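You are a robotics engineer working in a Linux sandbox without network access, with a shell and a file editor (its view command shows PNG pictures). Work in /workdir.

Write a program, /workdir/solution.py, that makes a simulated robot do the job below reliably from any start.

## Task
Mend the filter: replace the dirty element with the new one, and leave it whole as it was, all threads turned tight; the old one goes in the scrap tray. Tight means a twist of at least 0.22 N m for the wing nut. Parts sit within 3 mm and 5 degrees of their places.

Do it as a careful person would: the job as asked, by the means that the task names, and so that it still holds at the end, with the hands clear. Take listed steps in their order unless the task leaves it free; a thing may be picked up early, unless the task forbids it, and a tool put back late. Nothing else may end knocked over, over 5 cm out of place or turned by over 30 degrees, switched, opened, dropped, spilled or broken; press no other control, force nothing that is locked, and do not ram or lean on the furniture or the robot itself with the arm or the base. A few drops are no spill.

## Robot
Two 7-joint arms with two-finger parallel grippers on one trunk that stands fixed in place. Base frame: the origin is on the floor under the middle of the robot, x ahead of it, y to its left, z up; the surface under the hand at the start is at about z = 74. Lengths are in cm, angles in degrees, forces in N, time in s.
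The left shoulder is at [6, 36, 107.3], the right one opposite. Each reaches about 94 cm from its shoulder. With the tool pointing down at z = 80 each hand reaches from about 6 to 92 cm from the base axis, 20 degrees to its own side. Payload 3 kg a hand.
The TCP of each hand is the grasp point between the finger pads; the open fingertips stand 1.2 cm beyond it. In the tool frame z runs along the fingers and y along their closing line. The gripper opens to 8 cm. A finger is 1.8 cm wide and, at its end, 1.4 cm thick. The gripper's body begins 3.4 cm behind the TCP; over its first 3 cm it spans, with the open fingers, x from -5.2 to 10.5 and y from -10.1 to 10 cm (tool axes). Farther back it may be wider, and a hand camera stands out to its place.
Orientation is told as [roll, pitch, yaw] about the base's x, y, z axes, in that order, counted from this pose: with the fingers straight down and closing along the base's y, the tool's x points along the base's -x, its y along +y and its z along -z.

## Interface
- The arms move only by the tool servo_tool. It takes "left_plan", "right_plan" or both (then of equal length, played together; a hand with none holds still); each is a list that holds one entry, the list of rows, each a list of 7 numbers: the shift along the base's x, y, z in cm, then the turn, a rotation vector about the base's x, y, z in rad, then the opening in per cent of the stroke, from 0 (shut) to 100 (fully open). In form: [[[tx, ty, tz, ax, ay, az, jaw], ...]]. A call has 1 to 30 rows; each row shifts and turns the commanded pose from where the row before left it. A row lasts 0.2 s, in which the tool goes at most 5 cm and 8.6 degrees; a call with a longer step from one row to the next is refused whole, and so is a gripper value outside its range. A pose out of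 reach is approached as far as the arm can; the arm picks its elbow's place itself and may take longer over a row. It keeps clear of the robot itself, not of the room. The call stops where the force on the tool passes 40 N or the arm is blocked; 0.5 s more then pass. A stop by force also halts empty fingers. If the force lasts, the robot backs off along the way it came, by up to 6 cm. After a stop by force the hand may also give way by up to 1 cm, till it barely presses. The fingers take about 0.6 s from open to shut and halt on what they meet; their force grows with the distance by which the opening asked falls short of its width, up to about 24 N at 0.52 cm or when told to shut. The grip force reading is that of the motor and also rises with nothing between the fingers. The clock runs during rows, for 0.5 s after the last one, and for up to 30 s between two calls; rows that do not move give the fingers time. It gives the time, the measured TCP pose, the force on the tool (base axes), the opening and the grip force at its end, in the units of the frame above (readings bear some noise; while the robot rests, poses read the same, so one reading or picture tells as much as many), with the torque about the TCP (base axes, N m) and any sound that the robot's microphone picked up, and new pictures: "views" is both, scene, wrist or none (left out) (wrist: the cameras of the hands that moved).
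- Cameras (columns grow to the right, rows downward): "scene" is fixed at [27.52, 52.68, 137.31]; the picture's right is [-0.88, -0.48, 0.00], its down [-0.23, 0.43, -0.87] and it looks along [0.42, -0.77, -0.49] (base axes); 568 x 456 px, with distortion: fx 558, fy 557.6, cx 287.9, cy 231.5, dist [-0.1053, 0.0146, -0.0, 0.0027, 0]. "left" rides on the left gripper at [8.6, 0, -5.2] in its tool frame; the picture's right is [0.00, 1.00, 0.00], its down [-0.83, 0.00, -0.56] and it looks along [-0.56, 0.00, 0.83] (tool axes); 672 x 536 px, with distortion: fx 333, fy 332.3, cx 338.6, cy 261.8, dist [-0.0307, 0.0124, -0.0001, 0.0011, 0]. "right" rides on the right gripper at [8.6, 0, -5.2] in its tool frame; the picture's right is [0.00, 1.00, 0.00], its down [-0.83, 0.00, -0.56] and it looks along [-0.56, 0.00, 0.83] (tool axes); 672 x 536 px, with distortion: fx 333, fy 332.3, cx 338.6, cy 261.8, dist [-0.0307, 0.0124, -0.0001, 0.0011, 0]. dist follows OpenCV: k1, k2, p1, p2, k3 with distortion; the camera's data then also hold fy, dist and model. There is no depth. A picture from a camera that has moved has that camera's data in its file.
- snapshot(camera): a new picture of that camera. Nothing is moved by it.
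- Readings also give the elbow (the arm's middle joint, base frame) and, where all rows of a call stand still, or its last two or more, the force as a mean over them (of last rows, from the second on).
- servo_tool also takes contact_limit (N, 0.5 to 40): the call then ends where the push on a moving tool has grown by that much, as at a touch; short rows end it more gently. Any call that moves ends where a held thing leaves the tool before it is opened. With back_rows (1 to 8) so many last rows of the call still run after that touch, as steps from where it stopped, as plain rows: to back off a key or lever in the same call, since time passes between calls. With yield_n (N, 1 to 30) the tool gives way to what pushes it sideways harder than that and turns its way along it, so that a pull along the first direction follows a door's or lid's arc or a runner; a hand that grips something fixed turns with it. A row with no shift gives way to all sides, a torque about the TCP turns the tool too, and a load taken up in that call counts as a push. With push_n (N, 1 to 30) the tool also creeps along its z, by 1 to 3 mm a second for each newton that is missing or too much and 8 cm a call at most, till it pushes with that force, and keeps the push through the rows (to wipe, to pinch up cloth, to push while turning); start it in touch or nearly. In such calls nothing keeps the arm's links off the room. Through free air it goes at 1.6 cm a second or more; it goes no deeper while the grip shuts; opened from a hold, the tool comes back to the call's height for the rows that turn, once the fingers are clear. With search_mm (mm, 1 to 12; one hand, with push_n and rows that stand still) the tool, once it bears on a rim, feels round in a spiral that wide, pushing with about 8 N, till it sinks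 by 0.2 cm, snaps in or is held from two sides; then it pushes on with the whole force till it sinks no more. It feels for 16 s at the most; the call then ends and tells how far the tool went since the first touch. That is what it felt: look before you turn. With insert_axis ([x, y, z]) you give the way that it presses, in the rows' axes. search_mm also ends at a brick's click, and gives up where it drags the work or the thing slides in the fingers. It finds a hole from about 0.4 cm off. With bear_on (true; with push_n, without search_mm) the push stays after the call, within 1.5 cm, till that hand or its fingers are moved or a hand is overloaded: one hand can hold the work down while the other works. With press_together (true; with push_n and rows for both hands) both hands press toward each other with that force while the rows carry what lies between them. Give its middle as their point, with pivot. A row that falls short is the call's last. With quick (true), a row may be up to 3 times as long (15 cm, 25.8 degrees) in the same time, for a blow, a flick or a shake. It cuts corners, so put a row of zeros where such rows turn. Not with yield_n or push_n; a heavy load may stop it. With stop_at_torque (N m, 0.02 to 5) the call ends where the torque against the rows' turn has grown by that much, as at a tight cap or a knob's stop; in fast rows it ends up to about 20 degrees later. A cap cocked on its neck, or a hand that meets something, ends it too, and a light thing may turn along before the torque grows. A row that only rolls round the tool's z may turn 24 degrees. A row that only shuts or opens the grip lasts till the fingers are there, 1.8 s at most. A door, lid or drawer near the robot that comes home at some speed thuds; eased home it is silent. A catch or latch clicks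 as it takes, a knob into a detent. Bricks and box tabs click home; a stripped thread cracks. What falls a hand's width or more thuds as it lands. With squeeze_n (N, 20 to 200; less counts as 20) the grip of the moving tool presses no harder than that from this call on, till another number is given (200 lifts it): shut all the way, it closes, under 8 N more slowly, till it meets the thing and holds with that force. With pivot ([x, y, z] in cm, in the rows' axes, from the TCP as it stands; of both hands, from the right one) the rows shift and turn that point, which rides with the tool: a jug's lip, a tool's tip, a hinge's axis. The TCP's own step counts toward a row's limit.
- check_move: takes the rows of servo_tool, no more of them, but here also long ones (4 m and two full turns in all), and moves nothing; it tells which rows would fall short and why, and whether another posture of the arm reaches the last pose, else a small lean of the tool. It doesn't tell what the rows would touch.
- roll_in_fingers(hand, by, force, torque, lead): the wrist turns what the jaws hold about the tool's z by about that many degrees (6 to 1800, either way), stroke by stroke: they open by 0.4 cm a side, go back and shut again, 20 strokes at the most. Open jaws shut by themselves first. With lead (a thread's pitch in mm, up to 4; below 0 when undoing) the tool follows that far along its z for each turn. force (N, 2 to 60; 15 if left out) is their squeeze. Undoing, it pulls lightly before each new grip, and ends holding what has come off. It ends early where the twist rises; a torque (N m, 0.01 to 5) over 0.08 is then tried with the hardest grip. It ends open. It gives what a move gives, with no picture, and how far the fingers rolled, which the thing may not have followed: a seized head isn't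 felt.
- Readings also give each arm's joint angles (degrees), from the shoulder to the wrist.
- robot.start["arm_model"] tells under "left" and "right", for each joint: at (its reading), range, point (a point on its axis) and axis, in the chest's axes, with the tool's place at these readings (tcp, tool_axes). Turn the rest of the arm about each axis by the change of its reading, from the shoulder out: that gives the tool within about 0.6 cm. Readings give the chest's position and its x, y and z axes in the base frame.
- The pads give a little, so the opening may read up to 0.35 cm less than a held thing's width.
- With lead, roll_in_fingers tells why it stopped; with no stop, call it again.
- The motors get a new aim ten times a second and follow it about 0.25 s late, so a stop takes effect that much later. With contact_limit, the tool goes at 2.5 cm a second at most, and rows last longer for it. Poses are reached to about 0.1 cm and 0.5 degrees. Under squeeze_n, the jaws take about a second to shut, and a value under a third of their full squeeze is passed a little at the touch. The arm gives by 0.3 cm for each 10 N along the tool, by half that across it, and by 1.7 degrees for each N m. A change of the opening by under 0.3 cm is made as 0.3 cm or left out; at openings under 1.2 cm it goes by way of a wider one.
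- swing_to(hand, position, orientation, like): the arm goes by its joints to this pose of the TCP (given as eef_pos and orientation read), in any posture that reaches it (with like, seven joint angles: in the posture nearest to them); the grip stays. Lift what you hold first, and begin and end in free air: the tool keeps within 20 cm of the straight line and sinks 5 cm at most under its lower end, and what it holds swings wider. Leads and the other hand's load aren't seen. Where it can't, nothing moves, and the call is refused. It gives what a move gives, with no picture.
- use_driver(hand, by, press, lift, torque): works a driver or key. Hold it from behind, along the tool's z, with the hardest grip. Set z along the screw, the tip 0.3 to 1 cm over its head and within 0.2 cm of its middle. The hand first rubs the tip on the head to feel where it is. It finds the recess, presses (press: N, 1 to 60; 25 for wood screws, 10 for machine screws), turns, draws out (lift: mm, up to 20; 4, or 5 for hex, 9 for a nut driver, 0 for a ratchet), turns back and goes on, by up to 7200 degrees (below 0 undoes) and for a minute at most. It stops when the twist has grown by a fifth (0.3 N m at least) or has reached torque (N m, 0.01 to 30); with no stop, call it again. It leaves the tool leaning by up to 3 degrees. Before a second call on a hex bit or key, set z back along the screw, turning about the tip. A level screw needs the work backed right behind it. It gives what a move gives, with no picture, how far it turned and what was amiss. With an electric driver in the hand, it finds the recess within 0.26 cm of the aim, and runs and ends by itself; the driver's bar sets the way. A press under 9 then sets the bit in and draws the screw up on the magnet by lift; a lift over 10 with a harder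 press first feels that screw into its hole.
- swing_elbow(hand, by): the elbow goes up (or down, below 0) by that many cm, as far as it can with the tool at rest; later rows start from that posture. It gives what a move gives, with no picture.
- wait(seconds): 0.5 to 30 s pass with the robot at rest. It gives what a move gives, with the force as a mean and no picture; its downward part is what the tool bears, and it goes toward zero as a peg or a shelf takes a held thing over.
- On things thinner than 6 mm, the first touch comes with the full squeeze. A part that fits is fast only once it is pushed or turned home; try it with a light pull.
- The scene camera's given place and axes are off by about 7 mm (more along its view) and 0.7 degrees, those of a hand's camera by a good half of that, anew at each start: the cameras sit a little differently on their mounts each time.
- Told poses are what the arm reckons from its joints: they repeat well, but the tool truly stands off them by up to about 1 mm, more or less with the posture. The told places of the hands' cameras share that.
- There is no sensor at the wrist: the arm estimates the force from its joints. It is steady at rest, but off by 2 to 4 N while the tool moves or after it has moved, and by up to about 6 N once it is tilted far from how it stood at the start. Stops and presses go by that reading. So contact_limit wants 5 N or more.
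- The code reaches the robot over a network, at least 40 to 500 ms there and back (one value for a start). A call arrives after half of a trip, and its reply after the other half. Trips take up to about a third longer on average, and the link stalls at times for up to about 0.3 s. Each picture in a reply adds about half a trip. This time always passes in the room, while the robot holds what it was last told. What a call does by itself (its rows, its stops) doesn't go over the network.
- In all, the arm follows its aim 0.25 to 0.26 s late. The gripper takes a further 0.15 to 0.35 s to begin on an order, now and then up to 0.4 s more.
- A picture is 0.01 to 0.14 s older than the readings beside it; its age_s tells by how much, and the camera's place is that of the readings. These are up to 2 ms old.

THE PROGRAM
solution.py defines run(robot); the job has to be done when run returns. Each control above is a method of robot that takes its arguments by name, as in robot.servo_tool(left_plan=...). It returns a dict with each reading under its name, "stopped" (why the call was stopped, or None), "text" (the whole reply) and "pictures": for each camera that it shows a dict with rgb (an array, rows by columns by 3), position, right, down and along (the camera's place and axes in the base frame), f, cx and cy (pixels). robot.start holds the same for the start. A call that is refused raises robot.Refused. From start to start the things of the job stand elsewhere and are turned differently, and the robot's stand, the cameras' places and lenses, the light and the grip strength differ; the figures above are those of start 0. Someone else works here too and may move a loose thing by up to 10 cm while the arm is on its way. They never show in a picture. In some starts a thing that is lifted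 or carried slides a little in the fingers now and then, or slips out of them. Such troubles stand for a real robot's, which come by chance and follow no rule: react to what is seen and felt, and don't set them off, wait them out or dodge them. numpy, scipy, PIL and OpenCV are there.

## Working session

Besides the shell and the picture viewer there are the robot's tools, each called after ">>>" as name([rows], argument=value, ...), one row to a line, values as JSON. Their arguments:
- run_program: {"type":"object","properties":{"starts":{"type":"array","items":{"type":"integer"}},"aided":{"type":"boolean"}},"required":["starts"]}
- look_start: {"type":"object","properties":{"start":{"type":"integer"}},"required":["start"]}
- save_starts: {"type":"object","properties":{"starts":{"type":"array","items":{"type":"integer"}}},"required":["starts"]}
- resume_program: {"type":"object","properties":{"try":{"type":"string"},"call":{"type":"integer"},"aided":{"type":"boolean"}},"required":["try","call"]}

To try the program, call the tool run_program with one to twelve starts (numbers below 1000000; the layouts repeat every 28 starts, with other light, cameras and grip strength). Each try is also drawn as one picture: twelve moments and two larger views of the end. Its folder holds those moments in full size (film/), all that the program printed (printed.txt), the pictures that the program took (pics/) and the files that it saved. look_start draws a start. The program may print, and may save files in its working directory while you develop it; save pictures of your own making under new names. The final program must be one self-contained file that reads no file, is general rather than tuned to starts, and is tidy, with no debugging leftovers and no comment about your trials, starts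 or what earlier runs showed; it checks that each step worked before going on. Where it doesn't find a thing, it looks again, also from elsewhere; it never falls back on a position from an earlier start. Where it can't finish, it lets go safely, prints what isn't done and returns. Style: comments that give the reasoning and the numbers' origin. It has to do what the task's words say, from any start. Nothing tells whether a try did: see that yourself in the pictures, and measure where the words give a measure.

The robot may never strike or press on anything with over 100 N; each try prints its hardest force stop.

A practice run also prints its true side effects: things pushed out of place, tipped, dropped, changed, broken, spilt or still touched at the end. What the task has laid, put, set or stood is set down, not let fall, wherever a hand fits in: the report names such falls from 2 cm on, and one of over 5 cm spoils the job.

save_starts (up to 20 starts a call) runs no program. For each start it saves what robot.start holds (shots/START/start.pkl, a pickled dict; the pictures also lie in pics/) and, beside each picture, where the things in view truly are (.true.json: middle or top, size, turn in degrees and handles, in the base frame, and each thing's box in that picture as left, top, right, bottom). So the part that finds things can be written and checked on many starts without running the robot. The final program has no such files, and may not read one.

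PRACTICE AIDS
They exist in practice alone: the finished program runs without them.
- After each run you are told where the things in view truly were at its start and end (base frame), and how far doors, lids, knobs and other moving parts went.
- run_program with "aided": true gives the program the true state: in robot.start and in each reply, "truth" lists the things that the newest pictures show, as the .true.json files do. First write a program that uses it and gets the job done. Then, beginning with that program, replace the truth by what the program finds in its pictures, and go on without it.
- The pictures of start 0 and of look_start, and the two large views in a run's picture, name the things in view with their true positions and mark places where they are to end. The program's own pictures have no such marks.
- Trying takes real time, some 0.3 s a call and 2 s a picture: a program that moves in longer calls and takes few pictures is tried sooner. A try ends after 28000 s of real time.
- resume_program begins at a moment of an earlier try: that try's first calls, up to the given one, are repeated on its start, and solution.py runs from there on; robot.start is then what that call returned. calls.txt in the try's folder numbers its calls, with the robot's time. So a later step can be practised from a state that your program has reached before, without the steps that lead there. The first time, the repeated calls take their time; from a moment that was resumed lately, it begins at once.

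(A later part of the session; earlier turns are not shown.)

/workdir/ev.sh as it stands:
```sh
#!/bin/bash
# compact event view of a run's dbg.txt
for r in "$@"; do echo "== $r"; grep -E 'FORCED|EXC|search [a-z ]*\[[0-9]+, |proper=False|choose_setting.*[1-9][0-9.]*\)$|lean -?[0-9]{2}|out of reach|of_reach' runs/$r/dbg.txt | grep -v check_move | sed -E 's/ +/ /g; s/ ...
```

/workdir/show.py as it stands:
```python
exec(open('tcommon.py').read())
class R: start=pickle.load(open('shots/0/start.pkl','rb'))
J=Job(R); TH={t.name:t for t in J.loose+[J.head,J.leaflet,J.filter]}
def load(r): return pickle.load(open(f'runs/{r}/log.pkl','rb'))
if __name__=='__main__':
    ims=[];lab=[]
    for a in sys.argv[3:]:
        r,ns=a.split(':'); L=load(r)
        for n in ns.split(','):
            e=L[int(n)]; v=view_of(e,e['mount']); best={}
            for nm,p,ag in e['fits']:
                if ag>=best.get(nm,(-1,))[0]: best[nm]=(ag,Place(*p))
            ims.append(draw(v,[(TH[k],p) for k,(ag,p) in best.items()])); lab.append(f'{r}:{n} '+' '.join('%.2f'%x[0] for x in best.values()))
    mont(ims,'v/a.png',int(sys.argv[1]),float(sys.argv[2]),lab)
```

>>> run_program(starts=[22,23,24,25,26,27], aided=true)

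```text
start 22: the program ran to its end; ended at 731 s after 456 calls; force stops 0; side effects: none; picture: runs/019_start22/film.png
truly, at the start (base frame, cm): new element middle [55.8, 32.7, 77.6], turned -172.0 degrees; filter bowl middle [67.0, 5.0, 83.3], turned -90.0 degrees; wing nut middle [67.0, 5.0, 89.4], turned -90.0 degrees; scrap tray top [62.0, -18.0, 74.4], turned -90.0 degrees; scrap tray middle [62.0, -18.0, 75.7], turned -90.0 degrees
truly, at the end (base frame, cm): filter bowl middle [67.0, 5.0, 83.3], turned -1.0 degrees; wing nut middle [67.0, 5.0, 89.4], turned -123.0 degrees; dirty element middle [62.0, -18.3, 78.0], turned 107.0 degrees; scrap tray top [61.9, -18.4, 74.4], turned -89.0 degrees
Trying again: the dirty element slipped.
Trying again: the bowl slipped.
Trying again: the wing nut slipped.
t 731.0 pics 82 cpu 23

start 23: the program ran to its end; ended at 842 s after 1837 calls; force stops 0; side effects: of nut is still touched; picture: runs/019_start23/film.png
truly, at the start (base frame, cm): new element middle [58.7, 26.4, 77.6], turned -63.0 degrees; filter bowl middle [62.0, 10.0, 83.3], turned -90.0 degrees; wing nut middle [62.0, 10.0, 89.4], turned -90.0 degrees; scrap tray top [57.0, -13.0, 74.4], turned -90.0 degrees; scrap tray middle [57.0, -13.0, 75.7], turned -90.0 degrees
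truly, at the end (base frame, cm): new element middle [45.8, 16.0, 77.6], turned -67.0 degrees; filter bowl middle [62.0, 10.0, 83.3], turned -90.0 degrees; wing nut middle [68.3, 26.4, 74.8], turned -35.0 degrees; scrap tray top [57.0, -13.0, 74.4], turned -90.0 degrees; leaflet middle [87.4, 1.6, 87.3], turned -86.0 degrees; scrap tray middle [57.0, -13.0, 75.7], turned -90.0 degrees
Trying again: the wing nut slipped.
Trying again: the wing nut slipped.
Trying again: the fingers missed the wing nut.
 call last):
  File "solution.py", line 1321, in run
    try: _run(Spy(robot))
         ~~~~^^^^^^^^^^^^
  File "solution.py", line 1248, in run
    job.recover()
    ~~~~~~~~~~~^^
  File "solution.py", line 1294, in f
    try: r=g(s,*a,**k)
           ~^^^^^^^^^^
  File "solution.py", line 1173, in recover
    self.set_down(self.free_spots([hand]))
    ~~~~~~~~~~~~~^^^^^^^^^^^^^^^^^^^^^^^^^
  File "solution.py", line 1294, in f
    try: r=g(s,*a,**k)
           ~^^^^^^^^^^
  File "solution.py", line 1019, in set_down
    point, yaw, tilt_left = self.choose_setting(points)
                            ~~~~~~~~~~~~~~~~~~~^^^^^^^^
  File "solution.py", line 1294, in f
    try: r=g(s,*a,**k)
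           ~^^^^^^^^^^
  File "solution.py", line 1006, in choose_setting
    raise Trouble(f"there is no room to set the {part.name} down")
<run_path>.Trouble: there is no room to set the wing nut down

t 620.2 pics 36 cpu 42

start 24: the program ran to its end; ended at 956 s after 678 calls; force stops 0; side effects: none; picture: runs/019_start24/film.png
truly, at the start (base frame, cm): new element middle [60.4, 26.3, 77.6], turned -104.0 degrees; filter bowl middle [62.0, 0.0, 83.3], turned -90.0 degrees; wing nut middle [62.0, 0.0, 89.4], turned -90.0 degrees; scrap tray top [57.0, -23.0, 74.4], turned -90.0 degrees; scrap tray middle [57.0, -23.0, 75.7], turned -90.0 degrees
truly, at the end (base frame, cm): 
Trying again: the bowl slipped.
Trying again: the dirty element slipped.
Trying again: the dirty element slipped.
Trying again: the bowl slipped.
Trying again: the fingers missed the bowl.
Trying again: the bowl did not touch down.
t 956.1 pics 126 cpu 36

start 25: the program ran to its end; ended at 1046 s after 636 calls; force stops 0; side effects: none; picture: runs/019_start25/film.png
truly, at the start (base frame, cm): new element middle [71.3, 6.6, 77.6], turned -180.0 degrees; filter bowl middle [62.0, 10.0, 83.3], turned -90.0 degrees; wing nut middle [62.0, 10.0, 89.4], turned -90.0 degrees; scrap tray top [57.0, -13.0, 74.4], turned -90.0 degrees; scrap tray middle [57.0, -13.0, 75.7], turned -90.0 degrees; leaflet middle [90.0, 17.8, 87.3], turned -78.0 degrees
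truly, at the end (base frame, cm): filter bowl middle [62.0, 10.1, 83.3], turned 72.0 degrees; wing nut middle [62.0, 10.0, 89.4], turned 92.0 degrees; dirty element middle [57.2, -13.4, 78.0], turned -117.0 degrees; scrap tray top [57.0, -13.4, 74.4], turned -90.0 degrees
Trying again: the wing nut slipped.
Trying again: the bowl slipped.
Trying again: the bowl did not touch down.
Trying again: the new element slipped.
Trying again: the fingers met something on the way down.
Trying again: the fingers met something on the way down.
t 1046.3 pics 128 cpu 36

start 26: the program ran to its end; ended at 311 s after 187 calls; force stops 0; side effects: none; picture: runs/019_start26/film.png
truly, at the start (base frame, cm): new element middle [54.6, 21.3, 77.6], turned -122.0 degrees; filter bowl middle [67.0, 5.0, 83.3], turned -90.0 degrees; wing nut middle [67.0, 5.0, 89.4], turned -90.0 degrees; scrap tray top [62.0, -18.0, 74.4], turned -90.0 degrees; scrap tray middle [62.0, -18.0, 75.7], turned -90.0 degrees
truly, at the end (base frame, cm): new element middle [54.6, 21.3, 77.6], turned -122.0 degrees; filter bowl middle [78.9, -18.7, 77.8], turned 14.0 degrees; wing nut middle [51.1, 4.9, 75.2], turned -90.0 degrees; dirty element middle [67.0, 5.0, 82.0], turned -90.0 degrees; scrap tray top [61.4, -19.7, 74.4], turned -94.0 degrees
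Trying again: the bowl slipped.
Trying again: the right arm was stopped: out of reach.
Trying again: the right arm was stopped: out of reach.
Trying again: the right arm was stopped: out of reach.
Trying again: the right arm was stopped: out of reach.
Trying again: the right arm was stopped: out of reach.
Trying again: the right arm was stopped: out of reach.
Trying again: the right arm was stopped: out of reach.
Stopped, as too many attempts failed. Not done: take the bowl off; put the dirty element in the scrap tray; put the new element on; put the bowl on; screw the wing nut on tight; see that the dirty element is still in the tray.
t 310.8 pics 25 cpu 8

start 27: the program ran to its end; ended at 277 s after 164 calls; force stops 0; side effects: none; picture: runs/019_start27/film.png
truly, at the start (base frame, cm): new element middle [36.5, 28.3, 77.6], turned 51.0 degrees; filter bowl middle [57.0, 10.0, 83.3], turned -90.0 degrees; wing nut middle [57.0, 10.0, 89.4], turned -90.0 degrees; scrap tray top [52.0, -13.0, 74.4], turned -90.0 degrees; leaflet middle [75.8, 4.0, 87.3], turned -88.0 degrees; scrap tray middle [52.0, -13.0, 75.7], turned -90.0 degrees
truly, at the end (base frame, cm): new element middle [36.5, 28.3, 77.6], turned 51.0 degrees; filter bowl middle [57.0, 10.0, 83.3], turned -90.0 degrees; scrap tray top [52.0, -13.0, 74.4], turned -90.0 degrees
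Trying again: the wing nut slipped.
Trying again: the fingers missed the wing nut.
Trying again: the fingers missed the wing nut.
Stopped, as no hand can get at the wing nut. Not done: take the wing nut off; take the bowl off; put the dirty element in the scrap tray; put the new element on; put the bowl on; screw the wing nut on tight; see that the dirty element is still in the tray.
t 277.4 pics 32 cpu 13
```

```bash
cd /workdir && ./ev.sh 019_start22 019_start23 019_start24 019_start25 019_start27; ./ev.sh 019_start26 | head -12
```

```text
== 019_start22
#129 FORCED DROP dirty [67.02 -0.83 93.47] 5.8
#130 EXC set_down the dirty slipped pic 19 ag 0.51 [67.15 -2.29 88.13 73.3 -0. ] 0.0
#143 search dirty [21, 22, 23] [0.68] [52.28 -4.92 76.73] tilt 88.8 hz -30 ERR [ 0.1 -0.02 0.53] T 90 yaw 60.0
#153 take dirty ([ 55.27, -6.64, 77.23, -29.99, -20. ]), width=5.6, proper=False)
#172 >choose_setting (array([51.05, 18.96, 74. ]), -54.337007586813854, 90)
#191 search dirty [31, 32, 33] [0.76] [53.37 15.85 76.8 ] tilt 90.4 hz 126 ERR [ 0.06 -0.03 0.56] T 90 yaw 36.0
#192 take dirty ([ 52.32, 17.31, 76.79, 125.83, -15. ]), width=5.6, proper=False)
#200 >choose_setting (array([53.05, 16.96, 74. ]), 153.3858871231437, 15)
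#261 FORCED DROP bowl [67.05 13.39 93.84] 8.4
#262 EXC thread_on the bowl slipped pic 46 ag 0.78 [ 67.03 11.4 98.67 -72.1 0. ] 0.0
#275 search bowl [49, 50, 51] [0.85] [60.41 42.77 77.78] tilt 89.6 hz -58 ERR [ 0.1 -0.09 1.2 ] T 90 yaw 32.0
#282 take bowl ([ 65.62, 34.41, 78.14, -58.09, 50. ]), width=2.95, proper=False)
#329 FORCED DROP nut [67.04 -4.33 84.19] 9.3
#330 EXC thread_on the nut slipped pic 63 ag 0.84 [67.03 -1.12 88.76 74. -0.2 ] 0.0
#343 search nut [65, 66, 67] [0.72] [65.85 -7.52 74.04] tilt 0.3 hz -84 ERR [ 0.05 -0.03 0.03] T 0 yaw 18.0
#349 take nut ([ 65.85, -7.54, 75.84, 108.02, 0. ]), width=4.8, proper=False)
== 019_start23
#88 FORCED DROP nut [61.92 15.96 89.06] 6.0
#89 EXC set_down the nut slipped pic 11 ag 0.73 [61.85 21.22 87.43 2.1 0.1 ] 0.0
#103 search nut [13, 14, 15] [0.77] [62.51 23.85 75.13] tilt 93.0 hz 155 ERR [-0.08 -0.04 0.66] T 90 yaw 66.0
#154 take new ([ 58.25, 26.99, 79.4 , 101.36, -20. ]), width=5.6, proper=False)
#164 >check_grip pic 19 ag 0.61 lean 21.5 grip [1.84 0.01 5.13] gap 5.66 ERR [ 0.01 0.08 -0.14] T 0 yaw -67.0
#172 take nut ([ 60.55, 24.76, 75.81, 335.11, -25. ]), width=4.8, proper=False)
#208 >choose_setting (array([43.9 , 3.98, 74. ]), -58.470674766776014, 15.0)
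#210 EXC set_down the nut slipped pic 21 ag 0.68 [ 60.89 17.65 87.87 -27.53 -14.8 ] 0.0
#224 search nut [23, 24, 25] [0.8] [65.87 20.1 74.98] tilt 89.1 hz 67 ERR [-0.05 -0.1 0.57] T 90 yaw -23.0
#230 take nut ([ 66.7 , 22.02, 75.81, 246.79, -20. ]), width=4.8, proper=False)
#236 EXC take the fingers missed the nut pic 28 ag 0.80 [ 66.81 22.07 75.91 -114.37 -20.2 ] 0.32
#250 search nut [30, 31, 32] [0.88] [67.61 25.52 75.6 ] tilt 122.9 hz 56 ERR [-0.12 -0.05 0.68] T 124 yaw -34.0
#256 take nut ([ 68.22, 26.42, 75.34, 235.52, 0. ]), width=4.8, proper=False)
#1049 EXC choose_setting there is no room to set the nut down pic 35 ag 0.71 [ 68.23 26.37 75.42 -125.4 -0. ] 4.65
#1837 EXC choose_setting there is no room to set the nut down pic 35 ag 0.71 [ 68.23 26.37 75.42 -125.4 -0. ] 4.65
== 019_start24
#108 FORCED DROP bowl [57.03 8.24 88.62] 9.6
#109 EXC set_down the bowl slipped pic 15 ag 0.63 [52.71 4.99 87.32 83.9 0.2 ] 0.0
#120 search bowl [17, 18, 19] [0.87] [42.58 23.61 82.07] tilt 136.6 hz -106 ERR [-0.02 -0.04 1.68] T 136 yaw -109.0
#122 EXC confirm the nut gone pic 20 ag 0.00 [ 52.05 15.89 100.09 48.1 -0.1 ] 7.98
#132 search nut [22, 23, 24] [0.79] [53.74 20.03 74.98] tilt 89.5 hz 21 ERR [ 0.06 -0.04 0.57] T 90 yaw -69.0
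#138 take bowl ([42.4 , 22.95, 81.34, 74.45, 0. ]), width=7.5, proper=False)
#146 >choose_setting (array([46.02, 8. , 74. ]), 92.70979156904141, 90)
#163 search bowl [30, 31, 32] [0.84] [45.95 12.56 77.87] tilt 90.8 hz -88 ERR [ 0. -0.04 0.2 ] T 90 yaw -178.0
#164 take bowl ([ 46.25, 2.84, 78.13, 91.73, -30. ]), width=2.95, proper=False)
#213 FORCED DROP dirty [61.99 -1.92 98.55] 1.9
#214 EXC set_down the dirty slipped pic 41 ag 0.56 [62. -5.44 95.45 69.5 0.1 ] 0.0
#227 search dirty [43, 44, 45] [0.63] [62.03 -9.7 76.23] tilt 53.4 hz -79 ERR [-0.03 0.06 0.28] T 126 yaw 113.0
#237 take dirty ([ 62.84, -13.96, 79.45, 100.77, -20. ]), width=5.6, proper=False)
#266 EXC set_down the dirty slipped pic 54 ag 0.70 [ 73.5 -26.13 83.08 52.5 -0.2 ] 0.0
#279 search dirty [56, 57, 58] [0.85] [ 74.27 -26.07 81.22] tilt 179.9 hz 34
#356 take new ([ 60.45, 26.28, 79.4 , 88.18, -20. ]), width=5.6, proper=False)
#403 FORCED DROP bowl [62.03 8.73 91.54] 8.7
#404 EXC thread_on the bowl slipped pic 75 ag 0.70 [62.08 7.01 96.56 82.1 0.3 ] 0.0
#416 search bowl [77, 78, 79] [0.59] [61.24 21.12 76.73] tilt 42.6 hz -107
#423 take bowl ([ 59.37, 14.84, 84.16, -106.55, 15. ]), width=2.95, proper=False)
#429 EXC take the fingers missed the bowl pic 83 ag 0.43 [ 59.34 14.7 84.17 -106.3 15. ] 0.0
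#441 search bowl [85, 86, 87] [0.83] [59.83 16.36 82.11] tilt 136.8 hz 74
#448 take bowl ([ 60.02, 17.01, 81.38, 253.82, 0. ]), width=7.5, proper=False)
#456 >choose_setting (array([68.02, 18. , 74. ]), 73.81360822490885, 90)
#474 search bowl [94, 95, 96] [0.82] [69.14 22.46 77.67] tilt 89.6 hz -106
#475 take bowl ([ 66.46, 13.34, 77.73, -106.36, 10. ]), width=2.95, proper=False)
#493 >choose_setting (array([68.02, 18. , 74. ]), -136.18639177509115, 90)
#498 EXC set_down the bowl did not touch down pic 98 ag 0.57 [ 64.47 14.66 78.65 -136. 0.4 ] 2.92
#510 >choose_setting (array([68.02, 18. , 74. ]), -136.18639177509115, 90)
#515 EXC set_down the bowl did not touch down pic 99 ag 0.57 [ 64.53 14.58 78.66 -135.9 0.3 ] 2.92
#529 search bowl [101, 102, 103] [0.79] [71.31 21.22 77.71] tilt 89.8 hz -135
#537 take bowl ([ 64.37, 14.4 , 78.13, 44.53, -30. ]), width=2.95, proper=False)
#573 take nut ([ 55.76, 20.8 , 75.76, 201.58, -25. ]), width=4.8, proper=False)
#581 >choose_setting (array([56.02, 18. , 74. ]), -139.79406319654174, 15.0)
== 019_start25
#88 FORCED DROP nut [62.07 11.88 92.37] 1.9
#89 EXC set_down the nut slipped pic 11 ag 0.73 [62.11 16.27 89.28 0.4 0.2 ] 0.0
#104 search nut [14, 15, 16] [0.82] [39.24 31.9 75.54] tilt 124.0 hz -164 ERR [0.08 0.03 0.58] T 124 yaw -76.0
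#110 take nut ([37.8 , 31.49, 75.38, 15.76, 0. ]), width=4.8, proper=False)
#118 >choose_setting (array([54.1 , 27.97, 74. ]), -39.480471634786205, 90)
#137 search nut [22, 23, 24] [0.81] [55.18 27.34 74.93] tilt 87.8 hz 141 ERR [0.05 0. 0.52] T 90 yaw -130.0
#138 take nut ([ 53.51, 28.71, 75.77, 320.57, -25. ]), width=4.8, proper=False)
#146 >choose_setting (array([54.1 , 27.97, 74. ]), -129.4804716347862, 15.0)
#188 FORCED DROP bowl [62.09 19.1 92.88] 9.1
#189 EXC set_down the bowl slipped pic 33 ag 0.55 [ 62.11 21.62 88.42 -57.6 0.2 ] 0.0
#200 search bowl [35, 36, 37] [0.72] [62.43 21.48 82.05] tilt 137.1 hz 64 ERR [ 0.01 -0.03 2.4 ] T 136 yaw 30.0
#207 take bowl ([ 62.73, 22.09, 81.32, 243.56, 0. ]), width=7.5, proper=False)
#215 >choose_setting (array([66.1 , 27.97, 74. ]), 97.38766905923057, 90)
#234 search bowl [44, 45, 46] [0.78] [65.43 32.41 77.74] tilt 90.0 hz -84 ERR [ 0.08 -0.06 1.37] T 90 yaw -174.0
#235 take bowl ([ 66.48, 22.97, 77.75, 96.34, -10. ]), width=2.95, proper=False)
#245 >choose_setting (array([66.1 , 27.97, 74. ]), -52.612330940769425, 90)
#250 EXC set_down the bowl did not touch down pic 48 ag 0.79 [ 63.14 31.88 78.62 -52.8 -0.3 ] 2.92
#253 >choose_setting (array([66.1 , 27.97, 74. ]), -52.612330940769425, 90)
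#258 EXC set_down the bowl did not touch down pic 49 ag 0.79 [ 63.12 31.89 78.62 -52.8 -0.2 ] 2.92
#273 search bowl [51, 52, 53] [0.81] [69.26 24.25 77.8 ] tilt 91.0 hz 128 ERR [ 0.06 -0.08 0.71] T 90 yaw 37.0
#280 take bowl ([ 63.31, 31.94, 78.03, 307.76, -30. ]), width=2.95, proper=False)
#349 FORCED DROP new [62.13 4.85 97.52] 5.1
#350 EXC thread_on the new slipped pic 69 ag 0.54 [ 62.13 9.86 98.67 -70. -0.4 ] 0.0
#363 search new [71, 72, 73] [0.56] [52.8 -0.03 76.83] tilt 89.9 hz -27 ERR [ 0.11 -0.14 0.83] T 90 yaw -117.0
#373 take new ([ 53.4 , -0.33, 77.22, -26.66, -30. ]), width=5.6, proper=False)
#378 EXC take the fingers met something on the way down pic 78 ag 0.52 [ 53.58 -0.33 78.15 -27.2 -30.3 ] 7.99
#392 search new [80, 81, 82] [0.56] [52.79 -0.02 76.75] tilt 89.0 hz -27 ERR [ 0.1 -0.14 0.76] T 90 yaw -117.0
#402 take new ([ 53.59, -0.42, 76.77, -26.79, -30. ]), width=5.6, proper=False)
#407 EXC take the fingers met something on the way down pic 87 ag 0.46 [ 53.71 -0.44 78.35 -26.55 -30.1 ] 8.01
#422 search new [89, 90, 91] [0.55] [52.77 -0.03 76.76] tilt 89.1 hz -27 ERR [ 0.08 -0.15 0.77] T 90 yaw -117.0
#432 take new ([ 53.57, -0.43, 76.78, -26.72, -30. ]), width=5.6, proper=False)
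#442 >choose_setting (array([46.1 , 5.97, 74. ]), -126.83261373584918, 90)
#461 search new [99, 100, 101] [0.75] [43.69 2.9 76.8 ] tilt 90.3 hz 53 ERR [ 0.14 -0. 0.66] T 90 yaw 143.0
#462 take new ([ 46.91, 7.24, 76.77, -126.57, -30. ]), width=5.6, proper=False)
#473 >choose_setting (array([46.1 , 7.97, 74. ]), -139.9575635759792, 90)
#492 search new [105, 106, 107] [0.74] [48.67 10.18 76.76] tilt 90.7 hz -138 ERR [ 0.11 -0.05 0.48] T 90 yaw 132.0
#493 take new ([ 47.34, 8.96, 76.74, 222.35, -25. ]), width=5.6, proper=False)
== 019_start27
#87 FORCED DROP nut [56.92 16.27 89.27] 6.3
#88 EXC set_down the nut slipped pic 11 ag 0.75 [ 56.95 21.35 87.41 -16.4 -0.4 ] 0.0
#101 search nut [13, 14, 15] [0.77] [55.33 24.87 75.04] tilt 89.8 hz 118 ERR [-0.03 -0.07 0.63] T 90 yaw 28.0
#107 take nut ([ 54.32, 26.78, 75.81, 297.98, -25. ]), width=4.8, proper=False)
#113 EXC take the fingers missed the nut pic 18 ag 0.72 [ 54.35 26.93 75.82 -62.32 -25.1 ] 0.0
#127 search nut [20, 21, 22] [0.81] [56.16 23.09 75.06] tilt 90.9 hz 149 ERR [ 0.03 -0.09 0.63] T 90 yaw 59.0
#133 take nut ([ 54.31, 24.2 , 75.81, 329.08, -25. ]), width=4.8, proper=False)
#139 EXC take the fingers missed the nut pic 25 ag 0.57 [ 53.93 24.41 75.81 -32.8 -25. ] 0.0
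#153 search nut [27, 28, 29] [0.77] [59.29 20.51 75.06] tilt 91.4 hz 41 ERR [-0.01 -0.11 0.62] T 90 yaw -49.0
#159 EXC fetch no hand can get at the nut pic 31 ag 0.85 [ 40.01 -58. 109.96 -0.2 -0.2 ] 8.0
== 019_start26
#107 FORCED DROP bowl [66.99 -4.13 92.51] 9.2
#108 EXC set_down the bowl slipped pic 15 ag 0.64 [67.27 -7.05 88.5 68. 0. ] 0.0
#119 search bowl [17, 18, 19] [0.73] [ 65.81 -15.27 82.55] tilt 136.2 hz -118 ERR [0.01 0.04 2.8 ] T 136 yaw 120.0
#126 take bowl ([ 65.49, -15.88, 81.83, 61.83, 0. ]), width=7.5, proper=False)
#138 >choose_setting (array([ 78.99, -18.96, 74. ]), -76.8624975429861, 90)
#148 !! servo_tool right hand out of reach, approached as far as the arm can: row 4 (row 4: the arm is stretched; short by 0.1 cm and 7.0 degrees)
#148 EXC fetch the right arm was stopped: out of reach pic 24 ag 0.75 [ 79.69 -22.5 93.48 -57.59 35.5 ] 8.01
#151 !! servo_tool right hand out of reach, approached as far as the arm can: row 2 (row 2: the arm is stretched; short by 3.0 cm and 0.0 degrees)
#153 !! servo_tool right hand out of reach, approached as far as the arm can: row 1 (row 1: the arm is stretched; short by 1.2 cm and 7.0 degrees)
#156 !! servo_tool right hand out of reach, approached as far as the arm can: row 1 (row 1: the arm is stretched; short by 1.1 cm and 0.0 degrees)
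#158 !! servo_tool right hand out of reach, approached as far as the arm can: row 1 (row 1: the arm is stretched; short by 1.0 cm and 7.0 degrees)
```

```bash
cd /workdir && sed -n '/#256/,/#270/p' runs/019_start23/dbg.txt | cut -c1-330 | head -14; grep 'check_move' runs/019_start23/dbg.txt | sed -E 's/.*check_move//; s/[0-9.]+/N/g' | cut -c1-150| sort | uniq -c | sort -rn | head -5; echo; sed -n '/#153/,$p' runs/019_start27/dbg.txt | cut -c1-250 | head
```

```text
 380.5 #256   take wing nut Grasp(pose=array([ 68.22,  26.42,  75.34, 235.52,   0.  ]), width=4.8, proper=False)
 386.2 #258     >confirm wing nut pic 35 ag 0.71 [67.64 25.54 75.6 ] tilt 122.9 hx 144 hz 55 ERR [-0.08 -0.04  0.68] true tilt 124 yaw -34.0
 392.0 #261     >lower free [  68.23   26.37   75.41 -125.4    -0.  ] over aim 0.07 F [-1.8 -0.6  0.9]
 394.1 #262    >take left gap 4.65 [  68.23   26.37   75.42 -125.4    -0.  ] F [-1.8 -0.5  0.8]
 394.1 #262   set_down
 394.1 #448     !! check_move left hand would fall short: row 4 (row 4: joint 3, 7 at its end (1 is at the shoulder); short by 1.3 cm and 1.0 degrees; another posture of the arm reaches the last pose)
 394.1 #532     !! check_move left hand would fall short: row 4 (row 4: joint 3, 7 at its end (1 is at the shoulder); short by 1.3 cm and 1.0 degrees; another posture of the arm reaches the last pose)
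 394.1 #616     !! check_move left hand would fall short: row 4 (row 4: joint 3, 7 at its end (1 is at the shoulder); short by 1.2 cm and 1.0 degrees; another posture of the arm reaches the last pose)
 394.1 #712     !! check_move left hand would fall short: row 4 (row 4: joint 3, 7 at its end (1 is at the shoulder); short by 1.3 cm and 1.0 degrees; another posture of the arm reaches the last pose)
 394.1 #789     !! check_move left hand would fall short: row 4 (row 4: joint 3, 7 at its end (1 is at the shoulder); short by 1.2 cm and 1.0 degrees; another posture of the arm reaches the last pose)
 394.1 #884     !! check_move left hand would fall short: row 4 (row 4: joint 3, 7 at its end (1 is at the shoulder); short by 2.4 cm and 1.0 degrees; another posture of the arm reaches the last pose)
 394.1 #957     !! check_move left hand would fall short: row 4 (row 4: joint 3, 7 at its end (1 is at the shoulder); short by 1.3 cm and 1.0 degrees; another posture of the arm reaches the last pose)
 394.1 #1020     !! check_move left hand would fall short: row 4 (row 4: joint 3, 7 at its end (1 is at the shoulder); short by 1.2 cm and 1.0 degrees; another posture of the arm reaches the last pose)
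 394.1 #1049     EXC choose_setting there is no room to set the wing nut down pic 35 ag 0.71 [  68.23   26.37   75.42 -125.4    -0.  ] 4.65
     44  right hand would fall short: row N, N (row N: the arm is stretched; short by N cm and N degrees; no clear posture reaches the last pose from here; it
     16  left hand would fall short: row N (row N: joint N, N at its end (N is at the shoulder); short by N cm and N degrees; another posture of the arm reach
     15  right hand would fall short: row N, N, N, N, N (row N: the arm is stretched; short by N cm and N degrees; no clear posture reaches the last pose from
     11  right hand would fall short: row N, N, N, N (row N: the arm is stretched; short by N cm and N degrees; no clear posture reaches the last pose from he
      2  right hand would fall short: row N, N, N, N, N, N (row N: the arm is stretched; short by N cm and N degrees; another posture of the arm reaches the l

 253.4 #153   search wing nut [27, 28, 29] [0.77 0.76 0.76 0.76 0.75] [59.29 20.51 75.06] tilt 91.4 hx 131 hz 41 ERR [-0.01 -0.11  0.62] true tilt 90 yaw -49.0
 259.3 #156   >confirm new element pic 30 ag 0.92 [36.53 28.26 74.  ] tilt 0.0 hx 2 hz -20 ERR [ 0.03 -0.04  0.  ] true tilt 0 yaw 51.0
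 262.6 #158   >confirm scrap tray pic 31 ag 0.85 [ 52.   -13.23  74.  ] tilt 0.0 hx -0 hz -28 ERR [ 0.   -0.23 -0.  ] true tilt 0 yaw -90.0
 262.6 #158  fetch wing nut
 269.8 #159   EXC fetch no hand can get at the wing nut pic 31 ag 0.85 [ 40.01 -58.   109.96  -0.2   -0.2 ] 8.0
 269.8 #159  recover
```

```bash
cd /workdir && python3 show.py 3 0.6 019_start27:18,25,28 019_start25:78,81 019_start24:78
```

```text
(no output)
```

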